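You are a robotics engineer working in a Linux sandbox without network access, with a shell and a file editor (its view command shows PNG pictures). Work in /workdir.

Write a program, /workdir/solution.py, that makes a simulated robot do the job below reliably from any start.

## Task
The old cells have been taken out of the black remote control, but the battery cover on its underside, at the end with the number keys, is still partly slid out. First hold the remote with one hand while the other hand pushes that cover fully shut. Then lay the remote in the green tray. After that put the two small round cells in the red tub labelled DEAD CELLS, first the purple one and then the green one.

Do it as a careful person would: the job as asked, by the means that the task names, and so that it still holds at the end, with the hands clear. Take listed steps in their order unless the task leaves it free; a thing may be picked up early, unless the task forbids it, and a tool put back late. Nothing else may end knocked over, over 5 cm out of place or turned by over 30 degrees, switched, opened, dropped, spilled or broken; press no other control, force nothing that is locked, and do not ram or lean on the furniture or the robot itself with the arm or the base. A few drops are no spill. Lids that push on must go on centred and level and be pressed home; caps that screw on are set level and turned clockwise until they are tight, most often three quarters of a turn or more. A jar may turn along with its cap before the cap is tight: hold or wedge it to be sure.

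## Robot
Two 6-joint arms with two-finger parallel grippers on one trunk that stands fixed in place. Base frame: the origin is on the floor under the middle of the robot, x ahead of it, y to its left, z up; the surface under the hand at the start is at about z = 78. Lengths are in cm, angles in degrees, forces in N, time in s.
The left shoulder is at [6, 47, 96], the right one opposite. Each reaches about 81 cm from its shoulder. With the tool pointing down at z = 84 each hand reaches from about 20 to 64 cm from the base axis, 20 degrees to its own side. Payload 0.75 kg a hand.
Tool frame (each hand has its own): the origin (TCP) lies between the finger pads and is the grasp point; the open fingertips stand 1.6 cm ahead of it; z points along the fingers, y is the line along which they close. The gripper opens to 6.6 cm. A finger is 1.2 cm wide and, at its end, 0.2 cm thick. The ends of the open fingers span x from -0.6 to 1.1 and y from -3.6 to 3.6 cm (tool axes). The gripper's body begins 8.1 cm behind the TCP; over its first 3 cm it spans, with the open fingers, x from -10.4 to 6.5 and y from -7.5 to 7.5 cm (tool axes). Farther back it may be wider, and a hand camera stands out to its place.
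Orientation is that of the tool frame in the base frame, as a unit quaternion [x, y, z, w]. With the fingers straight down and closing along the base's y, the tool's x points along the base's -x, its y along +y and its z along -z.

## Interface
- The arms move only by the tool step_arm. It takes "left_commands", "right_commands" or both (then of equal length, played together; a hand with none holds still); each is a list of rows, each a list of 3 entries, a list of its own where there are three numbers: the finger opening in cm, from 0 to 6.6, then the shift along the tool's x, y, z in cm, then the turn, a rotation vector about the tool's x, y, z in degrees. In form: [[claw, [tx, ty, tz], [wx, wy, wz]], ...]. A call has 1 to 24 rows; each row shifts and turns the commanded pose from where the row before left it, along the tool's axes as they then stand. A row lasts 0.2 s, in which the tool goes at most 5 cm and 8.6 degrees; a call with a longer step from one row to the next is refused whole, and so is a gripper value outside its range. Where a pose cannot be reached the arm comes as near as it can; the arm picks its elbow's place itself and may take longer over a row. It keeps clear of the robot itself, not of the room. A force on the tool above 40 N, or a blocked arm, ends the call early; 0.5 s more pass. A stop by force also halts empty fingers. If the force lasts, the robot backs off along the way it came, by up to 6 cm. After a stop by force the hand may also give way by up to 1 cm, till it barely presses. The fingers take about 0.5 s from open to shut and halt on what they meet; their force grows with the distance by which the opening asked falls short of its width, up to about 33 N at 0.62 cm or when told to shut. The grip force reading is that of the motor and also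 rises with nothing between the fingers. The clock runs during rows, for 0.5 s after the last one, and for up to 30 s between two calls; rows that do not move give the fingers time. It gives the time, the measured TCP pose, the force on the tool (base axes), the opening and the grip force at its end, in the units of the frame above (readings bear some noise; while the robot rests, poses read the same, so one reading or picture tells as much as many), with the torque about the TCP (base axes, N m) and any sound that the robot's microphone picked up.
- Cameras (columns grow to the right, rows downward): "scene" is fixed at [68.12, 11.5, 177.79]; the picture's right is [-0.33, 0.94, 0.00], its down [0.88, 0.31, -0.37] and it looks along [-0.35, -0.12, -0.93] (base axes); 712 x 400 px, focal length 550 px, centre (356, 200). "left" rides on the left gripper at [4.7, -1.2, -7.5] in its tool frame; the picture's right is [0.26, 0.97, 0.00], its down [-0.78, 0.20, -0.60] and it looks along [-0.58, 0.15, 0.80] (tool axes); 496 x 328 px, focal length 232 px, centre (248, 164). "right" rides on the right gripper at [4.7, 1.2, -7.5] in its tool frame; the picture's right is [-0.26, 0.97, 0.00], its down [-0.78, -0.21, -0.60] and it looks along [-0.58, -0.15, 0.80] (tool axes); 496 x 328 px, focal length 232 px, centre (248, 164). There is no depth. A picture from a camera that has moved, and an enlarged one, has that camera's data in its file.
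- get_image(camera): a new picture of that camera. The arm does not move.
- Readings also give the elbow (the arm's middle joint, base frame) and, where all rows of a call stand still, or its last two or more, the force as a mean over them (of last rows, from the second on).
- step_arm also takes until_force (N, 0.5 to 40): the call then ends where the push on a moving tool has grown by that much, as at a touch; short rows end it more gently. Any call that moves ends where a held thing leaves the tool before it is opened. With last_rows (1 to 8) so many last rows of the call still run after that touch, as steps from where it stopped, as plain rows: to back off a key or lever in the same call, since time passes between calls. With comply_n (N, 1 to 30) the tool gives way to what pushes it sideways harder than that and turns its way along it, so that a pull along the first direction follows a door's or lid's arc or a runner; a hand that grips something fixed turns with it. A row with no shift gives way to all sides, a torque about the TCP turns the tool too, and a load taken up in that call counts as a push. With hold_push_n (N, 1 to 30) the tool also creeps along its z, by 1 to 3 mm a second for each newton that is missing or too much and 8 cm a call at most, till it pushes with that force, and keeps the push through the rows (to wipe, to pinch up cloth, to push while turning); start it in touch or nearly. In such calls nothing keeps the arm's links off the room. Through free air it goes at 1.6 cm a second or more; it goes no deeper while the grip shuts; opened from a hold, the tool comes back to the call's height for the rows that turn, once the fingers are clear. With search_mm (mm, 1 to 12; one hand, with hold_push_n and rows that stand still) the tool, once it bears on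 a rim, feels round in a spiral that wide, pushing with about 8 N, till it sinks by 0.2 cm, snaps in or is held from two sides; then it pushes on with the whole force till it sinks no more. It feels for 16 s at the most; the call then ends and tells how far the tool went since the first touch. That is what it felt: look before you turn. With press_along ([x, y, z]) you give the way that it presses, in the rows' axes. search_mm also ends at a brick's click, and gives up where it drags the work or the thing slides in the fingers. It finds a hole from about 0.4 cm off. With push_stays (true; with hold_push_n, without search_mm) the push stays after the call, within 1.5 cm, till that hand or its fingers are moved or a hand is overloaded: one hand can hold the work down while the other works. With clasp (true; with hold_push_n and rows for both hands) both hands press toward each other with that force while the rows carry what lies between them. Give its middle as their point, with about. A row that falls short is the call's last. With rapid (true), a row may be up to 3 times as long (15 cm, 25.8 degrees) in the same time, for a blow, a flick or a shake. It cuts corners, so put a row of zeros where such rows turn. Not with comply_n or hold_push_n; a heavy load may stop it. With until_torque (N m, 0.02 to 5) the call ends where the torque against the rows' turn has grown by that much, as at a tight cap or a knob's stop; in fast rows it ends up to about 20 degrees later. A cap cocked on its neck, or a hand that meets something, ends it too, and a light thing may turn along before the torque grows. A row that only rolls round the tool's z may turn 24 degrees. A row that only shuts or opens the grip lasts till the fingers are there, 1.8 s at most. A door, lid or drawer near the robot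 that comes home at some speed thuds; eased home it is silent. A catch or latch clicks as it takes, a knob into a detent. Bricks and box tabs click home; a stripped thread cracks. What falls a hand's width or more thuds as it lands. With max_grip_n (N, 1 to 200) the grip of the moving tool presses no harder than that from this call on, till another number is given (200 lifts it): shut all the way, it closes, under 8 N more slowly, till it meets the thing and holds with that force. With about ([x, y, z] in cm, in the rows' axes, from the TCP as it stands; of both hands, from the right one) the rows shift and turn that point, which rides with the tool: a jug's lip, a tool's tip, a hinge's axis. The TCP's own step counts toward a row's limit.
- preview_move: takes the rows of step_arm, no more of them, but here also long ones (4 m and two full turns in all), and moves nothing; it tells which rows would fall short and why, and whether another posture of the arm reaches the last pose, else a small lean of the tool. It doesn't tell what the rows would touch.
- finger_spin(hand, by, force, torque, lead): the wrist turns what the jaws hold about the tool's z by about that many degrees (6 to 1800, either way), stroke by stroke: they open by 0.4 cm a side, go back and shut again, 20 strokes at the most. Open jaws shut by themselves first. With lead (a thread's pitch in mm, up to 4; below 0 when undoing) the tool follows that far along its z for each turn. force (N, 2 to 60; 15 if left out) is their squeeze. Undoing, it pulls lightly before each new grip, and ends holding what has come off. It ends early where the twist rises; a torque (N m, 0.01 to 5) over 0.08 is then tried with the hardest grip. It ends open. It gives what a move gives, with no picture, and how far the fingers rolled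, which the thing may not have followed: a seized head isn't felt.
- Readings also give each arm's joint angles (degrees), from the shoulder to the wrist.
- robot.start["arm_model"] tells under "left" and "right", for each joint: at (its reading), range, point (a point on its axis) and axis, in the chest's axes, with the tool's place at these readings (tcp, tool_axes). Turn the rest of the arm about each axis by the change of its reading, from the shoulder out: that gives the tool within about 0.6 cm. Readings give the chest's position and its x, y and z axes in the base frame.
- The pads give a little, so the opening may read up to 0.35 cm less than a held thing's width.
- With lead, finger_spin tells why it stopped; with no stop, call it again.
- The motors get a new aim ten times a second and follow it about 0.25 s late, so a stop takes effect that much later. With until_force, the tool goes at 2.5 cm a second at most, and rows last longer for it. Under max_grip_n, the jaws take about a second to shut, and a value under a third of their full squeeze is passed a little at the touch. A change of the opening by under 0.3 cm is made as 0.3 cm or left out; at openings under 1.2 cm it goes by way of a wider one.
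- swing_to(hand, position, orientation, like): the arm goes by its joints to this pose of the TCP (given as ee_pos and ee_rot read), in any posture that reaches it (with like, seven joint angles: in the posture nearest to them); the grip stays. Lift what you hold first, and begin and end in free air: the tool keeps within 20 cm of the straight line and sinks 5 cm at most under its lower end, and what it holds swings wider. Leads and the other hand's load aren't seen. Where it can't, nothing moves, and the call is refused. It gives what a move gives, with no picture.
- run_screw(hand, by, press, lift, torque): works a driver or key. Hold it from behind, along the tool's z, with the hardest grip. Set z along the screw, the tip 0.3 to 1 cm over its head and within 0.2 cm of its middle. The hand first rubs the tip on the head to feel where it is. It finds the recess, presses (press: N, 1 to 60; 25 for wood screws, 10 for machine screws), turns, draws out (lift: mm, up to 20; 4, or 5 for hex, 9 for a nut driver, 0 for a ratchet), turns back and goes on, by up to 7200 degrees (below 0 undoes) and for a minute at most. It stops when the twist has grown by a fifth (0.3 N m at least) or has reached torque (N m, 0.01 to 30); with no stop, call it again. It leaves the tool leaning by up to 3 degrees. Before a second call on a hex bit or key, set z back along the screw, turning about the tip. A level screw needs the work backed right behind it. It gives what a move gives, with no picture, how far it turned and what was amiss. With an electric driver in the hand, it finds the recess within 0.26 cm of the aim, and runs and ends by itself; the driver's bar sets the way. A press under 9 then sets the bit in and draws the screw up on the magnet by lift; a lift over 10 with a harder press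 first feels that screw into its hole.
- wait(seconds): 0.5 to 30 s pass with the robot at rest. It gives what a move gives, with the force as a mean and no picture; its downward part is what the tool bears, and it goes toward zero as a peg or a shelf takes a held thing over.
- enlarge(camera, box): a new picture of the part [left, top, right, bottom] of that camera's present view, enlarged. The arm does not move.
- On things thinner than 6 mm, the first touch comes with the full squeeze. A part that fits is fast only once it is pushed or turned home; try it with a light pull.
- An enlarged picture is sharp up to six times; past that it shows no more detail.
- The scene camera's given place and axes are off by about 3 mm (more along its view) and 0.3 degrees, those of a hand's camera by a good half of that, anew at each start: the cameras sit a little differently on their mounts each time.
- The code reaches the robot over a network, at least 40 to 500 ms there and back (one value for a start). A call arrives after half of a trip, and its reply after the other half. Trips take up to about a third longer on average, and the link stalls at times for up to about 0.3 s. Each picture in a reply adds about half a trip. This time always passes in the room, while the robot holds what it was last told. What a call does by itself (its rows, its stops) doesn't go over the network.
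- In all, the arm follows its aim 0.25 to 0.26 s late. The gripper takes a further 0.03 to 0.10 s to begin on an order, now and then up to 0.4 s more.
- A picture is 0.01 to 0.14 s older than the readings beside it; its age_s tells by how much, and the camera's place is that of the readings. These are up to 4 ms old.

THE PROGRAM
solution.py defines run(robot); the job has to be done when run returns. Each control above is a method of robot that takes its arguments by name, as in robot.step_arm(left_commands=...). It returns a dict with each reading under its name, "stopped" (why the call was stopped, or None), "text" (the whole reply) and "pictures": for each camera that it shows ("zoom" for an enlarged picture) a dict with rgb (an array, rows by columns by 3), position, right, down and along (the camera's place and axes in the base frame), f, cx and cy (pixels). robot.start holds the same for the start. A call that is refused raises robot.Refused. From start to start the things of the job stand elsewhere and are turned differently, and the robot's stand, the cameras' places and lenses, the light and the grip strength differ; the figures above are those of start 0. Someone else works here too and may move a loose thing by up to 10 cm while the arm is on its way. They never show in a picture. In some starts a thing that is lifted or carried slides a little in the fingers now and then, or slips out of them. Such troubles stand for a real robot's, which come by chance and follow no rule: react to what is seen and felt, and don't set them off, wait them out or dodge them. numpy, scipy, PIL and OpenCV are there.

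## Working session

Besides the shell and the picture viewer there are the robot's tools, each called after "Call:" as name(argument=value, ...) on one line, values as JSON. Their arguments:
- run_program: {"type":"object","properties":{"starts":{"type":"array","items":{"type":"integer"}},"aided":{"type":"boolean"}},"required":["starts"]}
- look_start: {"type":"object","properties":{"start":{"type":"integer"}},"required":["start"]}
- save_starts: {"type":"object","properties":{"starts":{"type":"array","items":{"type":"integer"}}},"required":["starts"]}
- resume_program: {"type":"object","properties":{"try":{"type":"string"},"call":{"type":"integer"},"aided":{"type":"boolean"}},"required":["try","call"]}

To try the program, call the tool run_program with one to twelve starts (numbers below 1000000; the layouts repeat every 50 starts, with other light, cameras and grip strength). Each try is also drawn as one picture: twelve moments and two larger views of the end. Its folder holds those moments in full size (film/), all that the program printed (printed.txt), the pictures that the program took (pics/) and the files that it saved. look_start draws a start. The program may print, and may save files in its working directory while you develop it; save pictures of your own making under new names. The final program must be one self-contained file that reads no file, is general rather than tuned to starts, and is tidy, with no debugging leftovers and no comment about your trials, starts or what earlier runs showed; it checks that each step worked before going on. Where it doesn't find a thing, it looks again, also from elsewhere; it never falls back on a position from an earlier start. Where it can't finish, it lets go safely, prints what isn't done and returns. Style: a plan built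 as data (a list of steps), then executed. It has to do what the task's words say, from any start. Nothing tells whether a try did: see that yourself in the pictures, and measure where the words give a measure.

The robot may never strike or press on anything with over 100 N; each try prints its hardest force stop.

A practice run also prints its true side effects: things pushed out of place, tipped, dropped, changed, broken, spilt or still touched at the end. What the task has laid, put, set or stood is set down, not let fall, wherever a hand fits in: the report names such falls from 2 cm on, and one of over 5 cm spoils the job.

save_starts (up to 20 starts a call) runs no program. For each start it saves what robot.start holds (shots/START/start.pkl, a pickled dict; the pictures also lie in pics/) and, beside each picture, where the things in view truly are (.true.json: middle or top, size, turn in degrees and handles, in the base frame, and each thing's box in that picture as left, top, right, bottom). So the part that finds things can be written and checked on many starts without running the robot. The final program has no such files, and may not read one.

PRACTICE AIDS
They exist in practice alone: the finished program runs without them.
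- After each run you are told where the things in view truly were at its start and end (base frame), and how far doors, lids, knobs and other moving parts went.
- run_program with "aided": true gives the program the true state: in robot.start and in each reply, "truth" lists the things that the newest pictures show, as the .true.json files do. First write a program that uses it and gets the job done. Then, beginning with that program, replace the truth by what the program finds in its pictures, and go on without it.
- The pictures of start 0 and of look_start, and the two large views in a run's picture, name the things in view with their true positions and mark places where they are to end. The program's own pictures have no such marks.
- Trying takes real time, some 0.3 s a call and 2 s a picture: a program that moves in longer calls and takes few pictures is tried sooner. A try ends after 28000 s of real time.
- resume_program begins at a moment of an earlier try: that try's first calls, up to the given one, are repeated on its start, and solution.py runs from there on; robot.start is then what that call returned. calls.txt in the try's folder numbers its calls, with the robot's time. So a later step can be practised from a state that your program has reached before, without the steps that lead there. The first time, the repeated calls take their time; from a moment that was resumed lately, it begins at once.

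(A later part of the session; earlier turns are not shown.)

```bash
cd /workdir && ls && wc -l src/*.py && cat src/10_base.py src/50_arm.py
```

```text
dev
pics
runs
shots
solution.py
src
start0
tools
view
   65 src/10_base.py
  186 src/20_view.py
  118 src/30_remote.py
  114 src/40_things.py
  185 src/50_arm.py
  412 src/60_job.py
   46 src/70_plan.py
 1126 total
from collections import namedtuple
from functools import partial

import cv2
import numpy as np
from scipy.optimize import least_squares
from scipy.spatial.transform import Rotation

TABLE = 78.0
BIN_FLOOR = TABLE + 0.35
UP = np.array([0.0, 0.0, 1.0])


class Trouble(Exception):
    """A step did not work as planned."""


# ---------------------------------------------------------------- geometry

def turn(vector):
    """Rotation matrix of a rotation vector in degrees."""
    return cv2.Rodrigues(np.radians(np.asarray(vector, float)))[0]


def turn_vector(matrix):
    return np.degrees(Rotation.from_matrix(matrix).as_rotvec())


def heading(yaw):
    return np.array([np.cos(np.radians(yaw)), np.sin(np.radians(yaw)), 0.0])


def yaw_of(vector):
    return float(np.degrees(np.arctan2(vector[1], vector[0])))


def wrap(angle, period=360.0):
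    return (angle + period / 2) % period - period / 2


def tool_axes(yaw, pitch=0.0, roll=0.0):
    """Fingers down with the camera's side facing away from yaw, then leant toward yaw and sideways."""
    return turn([0, 0, yaw]) @ turn([roll, 0, 0]) @ turn([0, -pitch, 0]) @ np.diag([-1.0, 1.0, -1.0])


class Place:
    """Where a thing lies: its middle, the direction of its long side and, if it is not level, its lean."""

    def __init__(self, centre, yaw, lean=np.eye(3)):
        self.centre, self.yaw, self.axes = np.array(centre, float), float(yaw), turn([0, 0, yaw]) @ lean

    @classmethod
    def of(cls, centre, axes):
        yaw = yaw_of(axes[:, 0])
        return cls(centre, yaw, turn([0, 0, -yaw]) @ axes)

    def at(self, local):
        return self.centre + np.asarray(local, float) @ self.axes.T

    def local(self, points):
        return (np.asarray(points, float) - self.centre) @ self.axes


def box_corners(length, width, z):
    return np.array([[a * length / 2, b * width / 2, z] for a, b in ((1, 1), (1, -1), (-1, -1), (-1, 1))])


# ---------------------------------------------------------------- moving an arm

JOINTS = [0, 1, 3, 4, 5, 6]
PLAY = np.array([0.16, 1.18, 0.48, 0.22, 0.27, 0.2])    # by so many degrees friction keeps a joint behind its command
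OPEN = 6.6


class Chain:
    """The kinematics of one arm."""

    def __init__(self, start, side):
        model, chest = start["arm_model"][side], np.array(start["chest position"], float)
        self.rest, self.limits = np.array(model["at"])[JOINTS], np.array(model["range"])[JOINTS]
        self.points = np.array(model["point"])[JOINTS] + chest
        self.axes = np.array(model["axis"])[JOINTS]
        self.axes /= np.linalg.norm(self.axes, axis=1, keepdims=True)
        self.tcp = np.array(model["tcp"]) + chest
        self.tool = Rotation.from_matrix(np.array(model["tool_axes"]).T).as_matrix()
        self.shoulder = self.points[1]

    def forward(self, angles):
        """The TCP, the tool's axes and the Jacobian."""
        rotation, shift, axes, points = np.eye(3), np.zeros(3), [], []
        for axis, point, angle in zip(self.axes, self.points, angles - self.rest):
            axes.append(rotation @ axis)
            points.append(rotation @ point + shift)
            rotation = rotation @ turn(axis * angle)
            shift = points[-1] - rotation @ point
        tcp = rotation @ self.tcp + shift
        jacobian = np.vstack([np.radians(np.cross(axes, tcp - np.array(points))).T, np.array(axes).T])
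        return tcp, rotation @ self.tool, jacobian

    def inverse(self, position, axes, angles):
        angles = np.array(angles, float)
        for _ in range(40):
            tcp, tool, jacobian = self.forward(angles)
            error = np.r_[position - tcp, turn_vector(axes @ tool.T)]
            if np.abs(error).max() < 2e-3:
                return angles
            step = np.linalg.solve(jacobian.T @ jacobian + 1e-5 * np.eye(6), jacobian.T @ error)
            angles += step * min(1, 15 / np.abs(step).max())
        return None


class Arm:
    """Moves a hand in true poses: it makes up for the joints' friction and for what the readings are off."""

    def __init__(self, robot, side):
        self.robot, self.side = robot, side
        self.chain = Chain(robot.start, side)
        self.claw = OPEN
        self.lead = np.zeros(6)                             # commanded less measured joint angles
        self.offset = np.zeros(6)                           # true less measured joint angles
        self.shift, self.twist = np.zeros(3), np.eye(3)     # what the offsets leave unexplained
        self.note(robot.start)
        self.aim = self.angles

    def note(self, reply):
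        self.reply = reply
        self.read_position = np.array(reply[self.side + "_ee_pos"], float)
        self.read_axes = Rotation.from_quat(reply[self.side + "_ee_rot"]).as_matrix()
        self.width, self.heard_click = reply[self.side + "_width"], "click" in str(reply.get("heard"))
        rough = np.array(reply[self.side + "_joint angles"], float)[JOINTS]
        fine = self.chain.inverse(self.read_position, self.read_axes, rough)
        self.angles = rough if fine is None else fine

    def follow(self, reply):
        """Takes readings from a call that did not command this arm."""
        command = self.angles + self.lead
        self.note(reply)
        self.lead = command - self.angles

    @property
    def position(self):
        return self.chain.forward(self.angles + self.offset)[0] + self.shift

    @property
    def axes(self):
        return self.chain.forward(self.angles + self.offset)[1] @ self.twist

    def solve(self, position, axes, near=None):
        """Joint angles for a true pose, or None where the arm cannot take it with ease."""
        position, axes = position - self.shift, axes @ self.twist.T
        wrist = position - 20 * axes[:, 2] - self.chain.shoulder
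        if np.linalg.norm(wrist) > 60:
            return None
        if near is None:
            sign = -self.chain.axes[0][2]
            near = np.array([-sign * yaw_of(wrist), 30, 70, 0, 65, sign * wrap(yaw_of(axes[:, 1]) - 90 - yaw_of(wrist))])
        angles = self.chain.inverse(position, axes, near + self.offset)
        if angles is None:
            return None
        angles, (low, high) = angles - self.offset, self.chain.limits.T
        return angles if (angles > low + 3).all() and (angles < high - 3).all() else None

    def reach(self, position, axes, near=None):
        angles = self.solve(position, axes, near)
        if angles is None:
            raise Trouble(f"the {self.side} hand cannot reach there")
        return angles

    def shares(self, angles, pace):
        """How far along the way to these joint angles each row ends: about pace cm a row, easing in and out."""
        distance = np.linalg.norm(self.chain.forward(angles)[0] - self.read_position)
        count = int(np.ceil(1.4 * max(distance / pace, np.abs(angles - self.angles).max() / (2 * pace), 1)))
        return (1 - np.cos(np.linspace(0, np.pi, count + 1)[1:])) / 2

    def line(self, position, axes=None, pace=2.0, **options):
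        """Moves straight to a pose."""
        start, start_axes, path = self.position, self.axes, [self.angles]
        axes = start_axes if axes is None else axes
        change = turn_vector(start_axes.T @ axes)
        for share in self.shares(self.reach(position, axes, self.angles), pace):
            path.append(self.reach(start + share * (position - start), start_axes @ turn(share * change), path[-1]))
        return self.play(path, **options)

    def swing(self, angles, pace=4.0, **options):
        """Moves by the joints."""
        path = [self.angles + share * (angles - self.angles) for share in self.shares(angles, pace)]
        return self.play([self.angles] + path, **options)

    def play(self, path, claw=None, touch=False, rest=1, **options):
        """Runs along joint angles. With touch, the hand is expected to be held back by something."""
        self.claw = self.claw if claw is None else float(claw)
        lead, turning, commands = self.lead.copy(), path[0].copy(), [path[0] + self.lead]
        for angles in path[1:]:
            moving = np.abs(angles - turning) > 0.08
            lead = np.where(moving, np.sign(angles - turning) * PLAY, lead.clip(-PLAY, PLAY))
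            turning = np.where(moving, angles, turning)
            commands.append(angles + lead)
        stopped = self.send(commands, rest, **options)
        self.aim, self.lead = path[-1], commands[-1] - self.angles
        if stopped:
            self.lead = np.zeros(6)
        elif not touch:
            moved = np.abs(self.angles - path[0]) > 0.3
            self.lead = np.where(moved, lead, self.lead.clip(-PLAY, PLAY))
        return stopped

    def press(self, position, axes):
        """Takes the command one step on toward a pose, whatever holds the hand back."""
        angles, command = self.reach(position, axes, self.angles), self.angles + self.lead
        aim = angles + np.sign(angles - self.aim) * PLAY
        stopped = self.send([command, aim], 1)
        self.aim, self.lead = angles, (np.zeros(6) if stopped else aim - self.angles)
        return stopped

    def send(self, commands, rest, **options):
        """Sends commanded joint angles as rows. Returns why they were cut short, if they were."""
        rows, poses = [], [self.chain.forward(angles)[:2] for angles in commands]
        for (start, axes), (end, end_axes) in zip(poses, poses[1:]):
            change = turn_vector(axes.T @ end_axes)
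            count = int(np.ceil(max(np.linalg.norm(end - start) / 4.8, np.linalg.norm(change) / 8.4, 1e-6)))
            for index in range(count):
                shift = (axes @ turn(change * index / count)).T @ (end - start) / count
                rows.append([self.claw, shift.tolist(), (change / count).tolist()])
        rows += [[self.claw, [0, 0, 0], [0, 0, 0]]] * rest
        for first in range(0, len(rows), 24):
            self.note(self.robot.step_arm(**{self.side + "_commands": rows[first:first + 24]}, **options))
            if self.reply["stopped"] or "out of reach" in self.reply["text"]:
                return self.reply["stopped"] or "out of reach"
        return None

    def grip(self, claw, rest=4, **options):
        self.claw = float(claw)
        command = self.angles + self.lead
        stopped = self.send([command], rest, **options)
        self.lead = command - self.angles
        return stopped

    def look(self, sheets, least=10):
        """Takes a picture and learns the hand's true pose from it. Returns it with the patches that agreed."""
        view = View.of(self.robot.get_image(camera=self.side))
        guess = np.r_[self.position - self.read_position, turn_vector(self.axes @ self.read_axes.T)]
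        fix, agreed = register(view, self.read_position, sheets, guess)
        if agreed.sum() < least or np.linalg.norm(fix[:3] - guess[:3]) > 4 or np.linalg.norm(fix[3:]) > 16:
            return view.moved(self.read_position, guess), agreed * 0
        weights, prior = np.array([2.5, 2.5, 2.5, 1, 1, 1]), np.diag([0.5, 0.5, 0.5, 0.25, 0.25, 0.25])
        jacobian = self.chain.forward(self.angles)[2] * weights[:, None]
        self.offset = np.linalg.solve(jacobian.T @ jacobian + prior ** 2, jacobian.T @ (weights * fix))
        tcp, tool, _ = self.chain.forward(self.angles + self.offset)
        self.shift, self.twist = self.read_position + fix[:3] - tcp, tool.T @ turn(fix[3:]) @ self.read_axes
        return view.moved(self.read_position, fix), agreed
```

```bash
cd /workdir && cat src/60_job.py
```

```text
# ---------------------------------------------------------------- choosing a pose

FINGER_TIP = 1.6


def hand_points(claw):
    """Points on the outside of the fingers and of the gripper's body, in the tool's frame."""
    fingers = [[0.25 + x * (0.6 + 0.27 * back), y * (claw / 2 + out * (0.2 + 0.365 * back)), FINGER_TIP - back]
               for back in np.arange(0, 7.1, 0.7) for x in (-1, 1) for y in (-1, 1) for out in (0, 1)]
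    rail = [[x, y, -7.5] for x in (-2.5, 2.5) for y in np.linspace(-7.5, 7.5, 9)]
    mounts = [[x, y, z] for x, z in ((6.5, -7), (6.5, -11), (-6, -8), (-10.4, -8)) for y in (-3.5, 0, 3.5)]
    return np.array(fingers + rail + mounts)


def easiest(arm, choices):
    """Of choices (cost, position, axes, ...) the one that costs least once the arm's effort is counted in."""
    def stretch(choice):
        return 0.25 * max(0, np.linalg.norm(choice[1] - 20 * choice[2][:, 2] - arm.chain.shoulder) - 56) ** 2

    best, least = None, np.inf
    for choice in sorted(choices, key=lambda choice: choice[0] + stretch(choice)):
        cost, position, axes = choice[:3]
        if cost + stretch(choice) >= least:
            break
        angles = arm.solve(position, axes)
        if angles is not None and arm.solve(position - 8 * axes[:, 2], axes, angles) is not None:
            cost += stretch(choice) + 0.002 * abs(angles[5] - arm.angles[5]) + 0.1 * max(0, 25 - abs(angles[4]))
            best, least = (choice, cost) if cost < least else (best, least)
    if best is None:
        raise Trouble(f"it is out of the {arm.side} hand's reach")
    return best[1:]


class Relief:
    """How high the things on the table may stand."""

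    def __init__(self, job, cell):
        self.grid = Grid(Place([52, 0, TABLE], 0), 76, 130, 0.2)
        image, seen = self.grid.take(job.scene)
        level = np.log(cv2.GaussianBlur(image.astype(np.float32), (0, 0), 1.5) + 20)
        blueness = level[..., 2] - level[..., 0]
        things = np.uint8(seen & ((blueness < np.percentile(blueness[seen], 85) - 0.45)
                                  | (level[..., 2] < np.percentile(level[..., 2][seen], 85) - 1.2)))
        things = cv2.morphologyEx(things, cv2.MORPH_OPEN, np.ones((5, 5), np.uint8))
        self.grid.fill(things, cell.at(box_corners(CELL_LENGTH + 2.5, 3.5, 0)), 0)
        stand = np.zeros_like(things)
        self.grid.fill(stand, job.stand.at(box_corners(REMOTE_LENGTH + 6, 16, 0)), 1)
        self.heights = things * np.float32(np.where(stand, REMOTE_STAND, 2.0))
        for name, place in job.bins.items():
            area = np.zeros_like(things)
            self.grid.fill(area, place.at(box_corners(*BINS[name][:2], 0)), 1)
            self.heights = np.maximum(self.heights, area * np.float32(BINS[name][2]))
        self.heights = cv2.dilate(self.heights, np.ones((7, 7), np.uint8))

    def under(self, points):
        col, row = np.rint(self.grid.cells(points)).astype(int).clip(0, np.array(self.grid.size) - 1).T
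        return TABLE + self.heights[row, col]


def cell_grasps(cell, relief):
    """Ways to take a cell, by its sides or by its ends: (cost, position, axes, opening)."""
    ways = [(2.8 + abs(turned) / 16, turned, 0.0015 * turned ** 2) for turned in np.arange(-30, 31, 5)]
    ways += [(6.0, 90 + turned, 2.5 + 0.02 * turned ** 2) for turned in (-6, -3, 0, 3, 6)]
    for claw, turned, cost in ways:
        hand = hand_points(claw)
        for yaw in cell.yaw + turned + np.array([0, 180]):
            for pitch in range(0, 46, 5):
                for roll in range(-15, 16, 5):
                    axes = tool_axes(yaw, pitch, roll)
                    position = cell_pinch(cell, axes, claw)
                    points = position + hand @ axes.T
                    height = relief.under(points)
                    overlap = np.where(height > TABLE, height + 0.5 - points[:, 2], 0).clip(0).max()
                    sideways = roll if claw < 5 else 2 * roll
                    yield cost + 0.0004 * pitch ** 2 + 0.006 * sideways ** 2 + 2 * overlap + 0.5 * overlap ** 2, position, axes, claw


def cell_pinch(cell, axes, claw):
    """Where the TCP is when the pads lie beside the cell and the lowest fingertip is on the table."""
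    under_cell = [0.25 + np.clip(-1.25 * axes[2, 0] - 0.2, 0, 0.65), 0, FINGER_TIP]
    lowest = (hand_points(claw)[:8] @ axes.T)[:, 2].min()
    return np.r_[(cell.centre - axes @ under_cell)[:2], cell.centre[2] - CELL_RADIUS - lowest]


def remote_grasps(remote, ways):
    """Ways to take the remote by its sides, over its middle: (cost, position, axes)."""
    for yaw in ways:
        for pitch in range(0, 36, 5):
            for roll in (-4, 0, 4):
                axes = tool_axes(yaw, pitch, roll)
                lowest = (hand_points(REMOTE_WIDTH)[:8] @ axes.T)[:, 2].min()
                lean = np.degrees(np.arccos(np.clip(-remote.axes[2] @ axes[:, 2], -1, 1)))
                cost = 0.003 * (pitch - 25) ** 2 + 0.01 * roll ** 2 + 0.006 * max(0, lean - 30) ** 2
                yield cost, remote.at([0, 0, -1.35 - lowest]), remote.axes @ axes


def tub_drops(tub, claw, held, avoid):
    """Ways to set a cell on the tub's floor, away from some points: (cost, position, axes).
    held: points along the cell, in the tool's frame."""
    hand, inside = hand_points(claw), np.array(BINS["tub"][:2]) / 2 - 0.4
    for yaw in tub.yaw + np.array([90, -90]):
        for pitch in range(0, 31, 5):
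            for roll in range(-10, 11, 5):
                axes = tool_axes(yaw, pitch, roll)
                underside = held @ axes.T - CELL_RADIUS * UP
                points = np.vstack([hand @ axes.T, underside])
                height = BIN_FLOOR + (0.2 if claw < 3 else 0.6) - points[:, 2].min()
                fall = height + underside[:, 2].mean() - BIN_FLOOR
                in_tub, low = (points[points[:, 2] + height < z] for z in (tub.centre[2] + 0.6, BIN_FLOOR + 1.6))
                for along in np.arange(-2.5, 2.6, 0.5):
                    for across in np.arange(-2.5, 2.6, 0.5):
                        position = np.r_[tub.at([along, across, 0])[:2], height]
                        room = (inside - np.abs(tub.local(position + in_tub)[:, :2])).min()
                        gap = np.linalg.norm((position + low)[:, None, :2] - avoid[:, :2], axis=2).min()
                        yield fall + 4 * max(0, 1.1 - room) ** 2 + max(0, 1.5 - gap) ** 2 + 0.003 * roll ** 2, position, axes


# ---------------------------------------------------------------- the robot and what it knows

PARK = np.array([80, -15, 100, 0, 95, 0.0])
CRUISE = TABLE + 16
BIN_AREAS = {"tray": ((44, 28), 28), "tub": ((42, -30), 27)}
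CELL_AREA = ((46, -24), 36)
LOOKOUTS = {"left": [(32, 8), (32, 32), (44, 20)], "right": [(32, -14), (30, -36), (44, -26)]}


class Job:
    def __init__(self, robot):
        self.robot = robot
        self.left, self.right = Arm(robot, "left"), Arm(robot, "right")
        self.scene = self.cloth = self.remote = self.likeness = self.stand = self.held_cell = None
        self.clicked = self.cover_shut = False
        self.bins, self.taken_at, self.released, self.in_tub = {}, {}, {}, {}

    def glance(self):
        return View.of(self.robot.get_image(camera="scene"))

    def survey(self):
        """Takes both hands out of the way and makes a sharp picture of the whole table."""
        for arm in (self.right, self.left):
            self.park(arm)
        whole = self.glance()
        high, wide = whole.rgb.shape[:2]
        boxes = [[int(0.32 * i * wide), int(0.32 * j * high), int((0.32 * i + 0.36) * wide), int((0.32 * j + 0.36) * high)]
                 for i in range(3) for j in range(3)]
        self.scene = stitch(whole, [View.of(self.robot.enlarge(camera="scene", box=box)) for box in boxes])
        self.cloth = cloth_sheet(self.scene)

    def views(self, arm, spots):
        """The last picture of the whole table, then the hand's pictures from above these spots."""
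        yield self.scene
        for spot in spots:
            position, axes = np.r_[spot[:2], CRUISE + 2], tool_axes(yaw_of(spot - arm.chain.shoulder[:2]) / 2, -10)
            if arm.solve(position, axes) is not None:
                self.approach(arm, position, axes, OPEN)
                yield arm.look([self.cloth])[0]

    def seek(self, what, arm, find):
        """Looks for a thing, from elsewhere too if need be. Returns its place and the picture that shows it."""
        for view in self.views(arm, np.array(LOOKOUTS[arm.side])):
            place = find(view)
            if place is not None:
                return place, view
        raise Trouble(f"the {what} is not to be seen")

    def seek_bin(self, name, arm):
        self.bins[name] = self.seek(name, arm, lambda view: find_bin([view], name, *BIN_AREAS[name]))[0]
        return self.bins[name]

    def rise(self, arm):
        """Draws the hand back along its fingers and lifts it above everything."""
        if arm.position[2] < CRUISE - 2:
            arm.line(arm.position - min(8, CRUISE - arm.position[2]) * arm.axes[:, 2])
        if arm.position[2] < CRUISE - 2:
            arm.line(np.r_[arm.position[:2], CRUISE], pace=3)

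    def park(self, arm):
        if np.abs(arm.angles - PARK).max() > 5:
            self.rise(arm)
            arm.swing(PARK)

    def approach(self, arm, position, axes, claw):
        """Comes from above to a pose."""
        self.rise(arm)
        above = arm.solve(np.r_[position[:2], max(position[2], CRUISE)], axes)
        if above is None:
            above = arm.reach(position - (CRUISE - position[2]) / -axes[2, 2] * axes[:, 2], axes)
        arm.swing(above, claw=claw)

    def let_go(self, arm):
        """Sets what a hand still holds back where it was taken, and opens it."""
        taken = self.taken_at.pop(arm.side, None)
        if taken is not None and arm.width > 0.4:
            position, axes = taken
            if np.linalg.norm(arm.position - position) > 2.5:
                self.approach(arm, position - 4 * axes[:, 2], axes, arm.claw)
                arm.line(position - 4 * axes[:, 2], axes)
            arm.line(position, axes, pace=1, touch=True)
            arm.grip(min(OPEN, arm.width + 1.8))

    def withdraw(self):
        """Lets go of everything and takes both hands out of the way."""
        for arm in (self.right, self.left):
            self.let_go(arm)
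            self.park(arm)


def carry(arm, what, position, axes, swing=False, **options):
    """Moves a hand that holds something, and makes sure that it still does."""
    width = arm.width
    stopped = arm.swing(arm.reach(position, axes), pace=3) if swing else arm.line(position, axes, **options)
    if arm.width < max(0.4, width - 0.5):
        raise Trouble(f"the {what} slipped out of the {arm.side} hand")
    if stopped:
        raise Trouble(stopped)


# ---------------------------------------------------------------- the remote

def locate_remote(job):
    job.remote, view = job.seek("remote", job.left, lambda view: (job.likeness and job.likeness.find(view)) or find_remote(view))
    if job.likeness is None:
        job.likeness, job.stand = Likeness(view, job.remote), job.remote
    return job.remote


def hold_remote(job):
    left = job.left
    if "left" in job.taken_at:
        return
    job.seek_bin("tray", left)
    remote = locate_remote(job)
    position, axes = easiest(left, remote_grasps(remote, (0, 180) if job.cover_shut else (0,)))
    sheets = [job.likeness.sheet(remote)] + [job.cloth] * bool(remote.axes[2, 2] > 0.9999)
    job.approach(left, position - 10 * axes[:, 2], axes, OPEN)
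    left.look([job.cloth])
    for back in (6, 3, 0):
        left.line(position - back * axes[:, 2], axes)
        if left.look(sheets)[1][0] < 12:
            raise Trouble("the remote is not where it was seen")
    left.grip(0, rest=6)
    job.taken_at["left"] = left.position, left.axes
    if abs(left.width - REMOTE_WIDTH) > 0.5:
        raise Trouble("the left hand did not get the remote")


def bare_cover(job):
    """Lifts the remote unless its cover stands out over its support. Returns where the remote then is."""
    remote, left = job.remote, job.left
    beyond = Grid(Place(remote.at([REMOTE_LENGTH / 2 + 1.5, 0, -REMOTE_HEIGHT]), remote.yaw), 3, 9, 0.2)
    cloth = beyond.take(job.scene, np.float32(colour_mask(job.scene.rgb, "cloth")))[0].mean()
    if remote.centre[2] == REMOTE_RESTS[0] and cloth > 0.15:
        return remote
    raised = Place(np.r_[remote.centre[:2], REMOTE_RESTS[0] + 2.5], remote.yaw)
    carry(left, "remote", raised.at(remote.local(left.position)), raised.axes @ remote.axes.T @ left.axes, pace=1)
    return raised


def push_cover(job):
    """Pushes the cover's edge with the right hand's shut fingertips until it clicks."""
    left, right, remote = job.left, job.right, bare_cover(job)
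    axes, inward = tool_axes(remote.yaw, -28), -heading(remote.yaw)
    tip = axes @ [1.0, 0, 0.9]
    out, edge = 2.0, remote.at([REMOTE_LENGTH / 2 + 2, 0, 0.05 - REMOTE_HEIGHT])
    job.approach(right, edge - tip - 4 * inward + 9 * UP, axes, 0)
    right.look([job.cloth])
    for gap, above in ((1.2, 3), (1.3, 0)):
        right.line(edge - tip - gap * inward + above * UP, axes)
        seen = cover_out(right.look([job.cloth])[0], remote)
        out, edge = seen if seen and seen[0] > COVER_FLUSH else (out, edge)
    for extra in (3, 4, 5):
        for depth in np.arange(0, out + extra, 0.5):
            home = right.heard_click
            if right.press(edge - tip + depth * inward, axes) or home:
                break
        job.clicked = job.clicked or home or right.heard_click
        right.line(right.position - 2 * inward + 0.3 * UP, axes)
        left.follow(right.reply)
        if abs(left.width - REMOTE_WIDTH) > 0.5:
            raise Trouble("the remote slipped out of the left hand")
        seen = cover_out(right.look([job.cloth])[0], remote)
        if seen and seen[0] > COVER_FLUSH:
            out, edge = seen
        elif job.clicked or (seen and seen[0] < COVER_FLUSH / 2 and extra == 5):
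            job.cover_shut = True
            return
        right.line(edge - tip - inward, axes)
    raise Trouble("the cover did not shut")


def clear_right_hand(job):
    job.park(job.right)


def cover_is_shut(job):
    return job.cover_shut


def hand_on_remote(job, pose):
    """The left hand's pose as if the remote still lay where it was seen, from the hand's picture."""
    left, (position, axes) = job.left, pose
    view, carry = View.of(job.robot.get_image(camera="left")), axes @ left.read_axes.T
    view = View(view.rgb, position + carry @ (view.position - left.read_position), carry @ view.axes, view.lens)
    fix, agreed = register(view, position, [job.likeness.sheet(job.remote)], np.zeros(6))
    return (position + fix[:3], turn(fix[3:]) @ axes) if agreed[0] >= 12 else pose


def lay_remote(job):
    left, remote = job.left, job.remote
    move = partial(carry, left, "remote")

    def in_tray(pose):
        tray = job.bins["tray"]
        goal = Place(np.r_[tray.centre[:2], BIN_FLOOR + REMOTE_HEIGHT], remote.yaw + wrap(tray.yaw - remote.yaw, 180))
        return goal.at(remote.local(pose[0])), goal.axes @ remote.axes.T @ pose[1]

    grasp = hand_on_remote(job, job.taken_at["left"])
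    height = max(left.position[2], TABLE + BINS["tray"][2] + REMOTE_HEIGHT) + 2
    move(np.r_[left.position[:2], height], grasp[1], pace=1)
    for _ in range(4):
        position, axes = in_tray(grasp)
        move(np.r_[position[:2], height], axes, pace=1.5)
        grasp, before = hand_on_remote(job, grasp), job.bins["tray"]
        job.bins["tray"] = find_bin([job.glance()], "tray", before.centre, 14) or before
        if np.linalg.norm(job.bins["tray"].centre - before.centre) < 1:
            break
    position, axes = in_tray(grasp)
    move(position + 4.5 * UP, axes, pace=1.5)
    left.look([job.cloth])
    position, axes = in_tray(hand_on_remote(job, grasp))
    move(position + 1.2 * UP, axes, pace=1)
    move(position - 0.1 * UP, axes, pace=0.5, touch=True)
    left.grip(OPEN)
    del job.taken_at["left"]


def remote_is_in_tray(job):
    tray = job.seek_bin("tray", job.left)
    corners = tray.local(locate_remote(job).at(box_corners(REMOTE_LENGTH, REMOTE_WIDTH, 0)))
    return (corners < [*np.array(BINS["tray"][:2]) / 2, 0]).all() and (corners[:, :2] > -np.array(BINS["tray"][:2]) / 2).all()


# ---------------------------------------------------------------- the cells

def along_cell(cell):
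    return cell.at(np.outer(np.linspace(-0.5, 0.5, 7), [CELL_LENGTH, 0, 0]))


def pick_cell(job, colour):
    right = job.right
    job.seek_bin("tub", right)
    cell = job.seek(colour + " cell", right, lambda view: next(iter(find_cells(view, colour, *CELL_AREA)), None))[0]
    _, axes, claw = easiest(right, cell_grasps(cell, Relief(job, cell)))
    job.approach(right, cell_pinch(cell, axes, claw) - 8 * axes[:, 2], axes, claw)
    right.look([job.cloth])
    for back in (8, 4.5, 2):
        right.line(cell_pinch(cell, axes, claw) - back * axes[:, 2], axes)
        seen = find_cells(right.look([job.cloth])[0], colour, cell.centre, 5)
        if not seen or np.linalg.norm(seen[0].centre - cell.centre) > 1.5 or abs(wrap(seen[0].yaw - cell.yaw, 180)) > 12:
            raise Trouble(f"the {colour} cell is not where it was seen")
        cell = Place(seen[0].centre, cell.yaw)
    right.line(cell_pinch(cell, axes, claw) - 0.2 * UP, axes, pace=0.7, touch=True)
    right.grip(0, rest=5)
    job.taken_at["right"] = right.position, right.axes
    job.held_cell = (along_cell(cell) - right.position) @ right.axes
    if not (0.6 < right.width < 1.3 or abs(right.width - CELL_LENGTH) < 0.5):
        raise Trouble(f"the right hand did not get the {colour} cell")


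def put_cell(job, colour):
    right, width = job.right, job.right.width
    move = partial(carry, right, colour + " cell")
    job.released[colour] = False
    move(right.position - 8 * right.axes[:, 2], None, pace=1.5)
    height = TABLE + BINS["tub"][2] + 5.5
    move(np.r_[right.position[:2], height], None)
    for _ in range(4):
        before = job.bins["tub"]
        avoid = before.at(np.vstack(list(job.in_tub.values()) or [[0, 0, 0]]))
        position, axes = easiest(right, tub_drops(before, width + 0.8, job.held_cell, avoid))
        move(np.r_[position[:2], height], axes, swing=True)
        right.look([job.cloth])
        move(np.r_[position[:2], height], axes)
        tub = find_bin([right.look([job.cloth])[0], job.glance()], "tub", before.centre, 14)
        if tub is None:
            raise Trouble("the tub is not where it was seen")
        job.bins["tub"] = tub = Place(tub.centre, before.yaw + wrap(tub.yaw - before.yaw, 180))
        if np.linalg.norm(tub.centre - before.centre) < 1 and abs(tub.yaw - before.yaw) < 8:
            break
    position, axes = tub.at(before.local(position)), turn([0, 0, tub.yaw - before.yaw]) @ axes
    move(np.r_[position[:2], height - 2], axes)
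    move(position + 1.5 * UP, axes, pace=1.5)
    move(position, axes, pace=0.7, touch=True)
    right.grip(right.width + 0.9)
    del job.taken_at["right"]
    job.released[colour] = True
    right.line(right.position + 9 * UP, pace=1.5)


def cell_is_in_tub(job, colour):
    if colour not in job.released:
        return False
    tub, elsewhere = job.seek_bin("tub", job.right), False
    for view in job.views(job.right, tub.centre[:2] + np.array([[-2, 0], [2, 4], [2, -4]])):
        for cell in find_cells(view, colour, *CELL_AREA, BIN_FLOOR):
            if (np.abs(tub.local(cell.centre)[:2]) < np.array(BINS["tub"][:2]) / 2).all():
                job.in_tub[colour] = tub.local(along_cell(cell))
                return True
            elsewhere = True
    return job.released[colour] and not elsewhere
```

```bash
cd /workdir && cat src/70_plan.py dev/faults.py dev/spy.py tools/build.sh tools/brief.py tools/data.py
```

```text
# ---------------------------------------------------------------- the plan

TRIES = 5
Step = namedtuple("Step", "name actions check")


def cell_step(colour):
    pick, put, check = (partial(action, colour=colour) for action in (pick_cell, put_cell, cell_is_in_tub))
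    return Step(f"put the {colour} cell in the tub", [pick, put, Job.survey], check)


PLAN = [
    Step("shut the battery cover", [hold_remote, push_cover, clear_right_hand], cover_is_shut),
    Step("lay the remote in the green tray", [hold_remote, lay_remote, Job.survey], remote_is_in_tray),
    cell_step("purple"),
    cell_step("green"),
]


def attempt(job, name, actions):
    """Runs actions up to the first that goes wrong. Returns whether all ran, and what the last one gave."""
    try:
        return True, [action(job) for action in actions][-1]
    except (Trouble, job.robot.Refused) as trouble:
        print(f"While trying to {name}: {trouble}")
        return False, None


def carry_out(job, step):
    for _ in range(TRIES):
        if not attempt(job, step.name, step.actions)[0]:
            attempt(job, "start afresh", [Job.withdraw, Job.survey])
        if attempt(job, step.name, [step.check])[1]:
            return True
    return False


def run(robot):
    job, left_to_do = Job(robot), list(PLAN)
    if attempt(job, "look over the table", [Job.survey])[0]:
        while left_to_do and carry_out(job, left_to_do[0]):
            left_to_do.pop(0)
    attempt(job, "take the hands away", [Job.withdraw])
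    print("Not done: " + "; ".join(step.name for step in left_to_do) if left_to_do else "All done.")

# development only: opens the grip for a moment during a carry
_carry=carry; FAULT={}
def carry(arm,what,*a,**k):
    FAULT['n',what]=FAULT.get(('n',what),0)+1
    if (what,FAULT['n',what]) in FAULT['plan']: FAULT['now']=FAULT['plan'][what,FAULT['n',what]]
    return _carry(arm,what,*a,**k)
_send=Arm.send
def send(self,commands,rest,**o):
    if 'now' in FAULT:
        f=FAULT.pop('now'); n=max(2,int(len(commands)*f)); _send(self,commands[:n],0,**o)
        say('FAULT at',self.position,f); claw=self.claw; self.claw=min(6.6,self.width+1.0); _send(self,commands[n-1:n+1],2); self.claw=claw; _send(self,commands[:1],3)
        return 'injected drop'
    return _send(self,commands,rest,**o)
Arm.send=send
_run2=run
def run(robot):
    rng=np.random.default_rng(int(abs(robot.start['left_ee_pos'][0]*100+robot.start['right_ee_pos'][1]*10000)))
    FAULT['plan']={('remote',2):rng.uniform(0.35,0.75)}
    for c in ('purple cell','green cell'): FAULT['plan'][c,int(rng.choice([1,3,3]))]=rng.uniform(0.3,0.95)
    _run2(robot)


import pickle, traceback, time, sys
np.set_printoptions(precision=2, suppress=True, linewidth=220)
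class Spy:
    def __init__(s,robot): s.r=robot; s.start=robot.start; s.log=[]; s.Refused=robot.Refused; s.notes=[]
    def __getattr__(s,n):
        def f(**kw):
            r=getattr(s.r,n)(**kw)
            rr=dict(r); 
            if 'pictures' in rr: rr['pictures']={k:{**v,'rgb':cv2.imencode('.png',np.ascontiguousarray(v['rgb']))[1]} for k,v in r['pictures'].items()}
            s.log.append((n,kw,rr))
            if n=='step_arm':
                side='left' if 'left_commands' in kw else 'right'
                say('step',side[0],len(kw[side+'_commands']),'t',r['t'],r[side+'_ee_pos'],'w',r[side+'_width'],'F',r[side+'_contact_force'],r['stopped'] or '',r.get('heard',''),'REACH' if 'out of reach' in r['text'] else '')
            tr=r.get('truth')
            if tr:
                for t in tr:
                    if t['name'] in ('remote control','ready tray','dead cell tub','triple-a cell','remote battery cover'):
                        v=(t['name'],str(t.get('now')) if 'cover' in t['name'] else str((t.get('centre',t.get('top')),t.get('yaw'),t.get('tilt'))))
                        if v not in SEEN: SEEN.add(v); say('   TRUTH',*v)
            return r
        return f
SEEN=set(); LOG=open('log.txt','w'); SPY=[None]
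def say(*a): print('[%d]'%len(SPY[0].log),*a,file=LOG,flush=True)
def fmt(x):
    if isinstance(x,Place): return 'P(%s %.1f)'%(x.centre,x.yaw)
    if isinstance(x,View): return 'view'
    if isinstance(x,np.ndarray) and x.shape==(3,3): return 'ax(z=%s yaw %.0f)'%(x[:,2],yaw_of(x[:,1])-90)
    if isinstance(x,(list,tuple)): return '('+', '.join(fmt(y) for y in x)+')'
    if isinstance(x,(float,np.floating)): return '%.2f'%x
    return str(x)
def traced(f,name):
    def g(*a,**k):
        t=time.process_time(); r=f(*a,**k); say(name,*[x for x in a if isinstance(x,str)],'->',fmt(r),'(%.1fs)'%(time.process_time()-t)); return r
    return g
for _n in ('find_remote','cover_out','find_bin','find_cells','easiest','hand_on_remote'):
    if _n in globals(): globals()[_n]=traced(globals()[_n],_n)
Likeness.find=traced(Likeness.find,'likeness')
_look=Arm.look
def look(self,*a,**k):
    r=_look(self,*a,**k); say('look',self.side[0],r[1],'pos',self.position,'fix',self.position-self.read_position,'off',self.offset); SPY[0].notes.append((len(SPY[0].log),self.side,r[0].position,r[0].axes,self.position,self.axes)); return r
Arm.look=look
_print=print
def print(*a,**k):
    if 'file' not in k: say('PRINT',*a)
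    _print(*a,**k)
_run=run
def run(robot):
    SPY[0]=robot=Spy(robot)
    try: _run(robot)
    except Exception: _print(traceback.format_exc()[-900:]); say(traceback.format_exc())
    pickle.dump((robot.log,robot.notes,{k:v for k,v in robot.start.items() if k!='pictures'}),open('log.pkl','wb'))
#!/bin/bash
cd /workdir
cat $(ls src/*.py | sort) > dev/lib.py
if [ "$1" = final ]; then cp dev/lib.py solution.py; elif [ -n "$1" ]; then cat dev/lib.py "$@" > solution.py; fi
import sys,re,glob,os
for p in sorted(glob.glob(f'runs/{sys.argv[1]}*/log.txt')):
    t=open(p).read(); name=p.split('/')[1]
    cov=re.findall(r'cover_out -> (?:\((\S+),|(None))',t); cov=[a or b for a,b in cov]
    lk=re.findall(r'look l \[\s*(\d+)\s+(\d+)\]',t); rk=[int(x) for x in re.findall(r'look r \[\s*(\d+)\]',t)]
    cells={}
    for n,x,y,z in re.findall(r'find_cells (\w+) -> \(P\(\[\s*(\S+)\s+(\S+)\s+([\d.]+)',t):
        if float(z)<78.7: cells.setdefault(n,[]).append((float(x),float(y)))
    sp={n[0]:round(max(abs(a[0]-v[0][0])+abs(a[1]-v[0][1]) for a in v),1) for n,v in cells.items()}
    F=max(sum(float(x)**2 for x in f.split(','))**.5 for f in re.findall(r' F \[([^\]]+)\]',t))
    print(name,'cover',cov,'clicks',t.count('click'),'remote patches',[a for a,b in lk],'min r',min(rk or [0]),'cell spread',sp,'maxF %.0f'%F,'empty',t.count('-> ()'),[x[:90] for x in re.findall(r'PRINT (.*)',t) if x!='All done.'])
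import sys,pickle,json,numpy as np
sys.path.insert(0,'dev'); sys.path.insert(0,'tools')
np.set_printoptions(precision=2, suppress=True, linewidth=200)
def start(s):
    d=pickle.load(open(f'shots/{s}/start.pkl','rb')); T={}; cells={}
    for c in ['scene','left','right']:
        for t in json.load(open(f'shots/{s}/pics/000_{c}.true.json'))['things']:
            if 'triple' in t['name']: cells[tuple(t['centre'])]=t
            else: T[t['name']]=t
    cs=sorted(cells.values(),key=lambda t:t['centre'][0]); T['green'],T['purple']=cs[0],cs[-1]
    return d,T
def load(run):
    import cv2,glob
    log,notes,st=pickle.load(open(glob.glob(f'runs/{run}*/log.pkl')[0],'rb'))
    for n,kw,r in log:
        for v in r.get('pictures',{}).values(): v['rgb']=cv2.imdecode(v['rgb'],1)
    return log,notes,st
def photo(log,end):
    from lib import View,stitch
    return stitch(View.of(log[end-10][2]),[View.of(log[i][2]) for i in range(end-9,end)])
def noted(log,notes,call):
    from lib import View
    n=[n for n in notes if n[0]==call][0]; v=View.of(log[call-1][2]); return View(v.rgb,n[2],n[3],v.lens)
```

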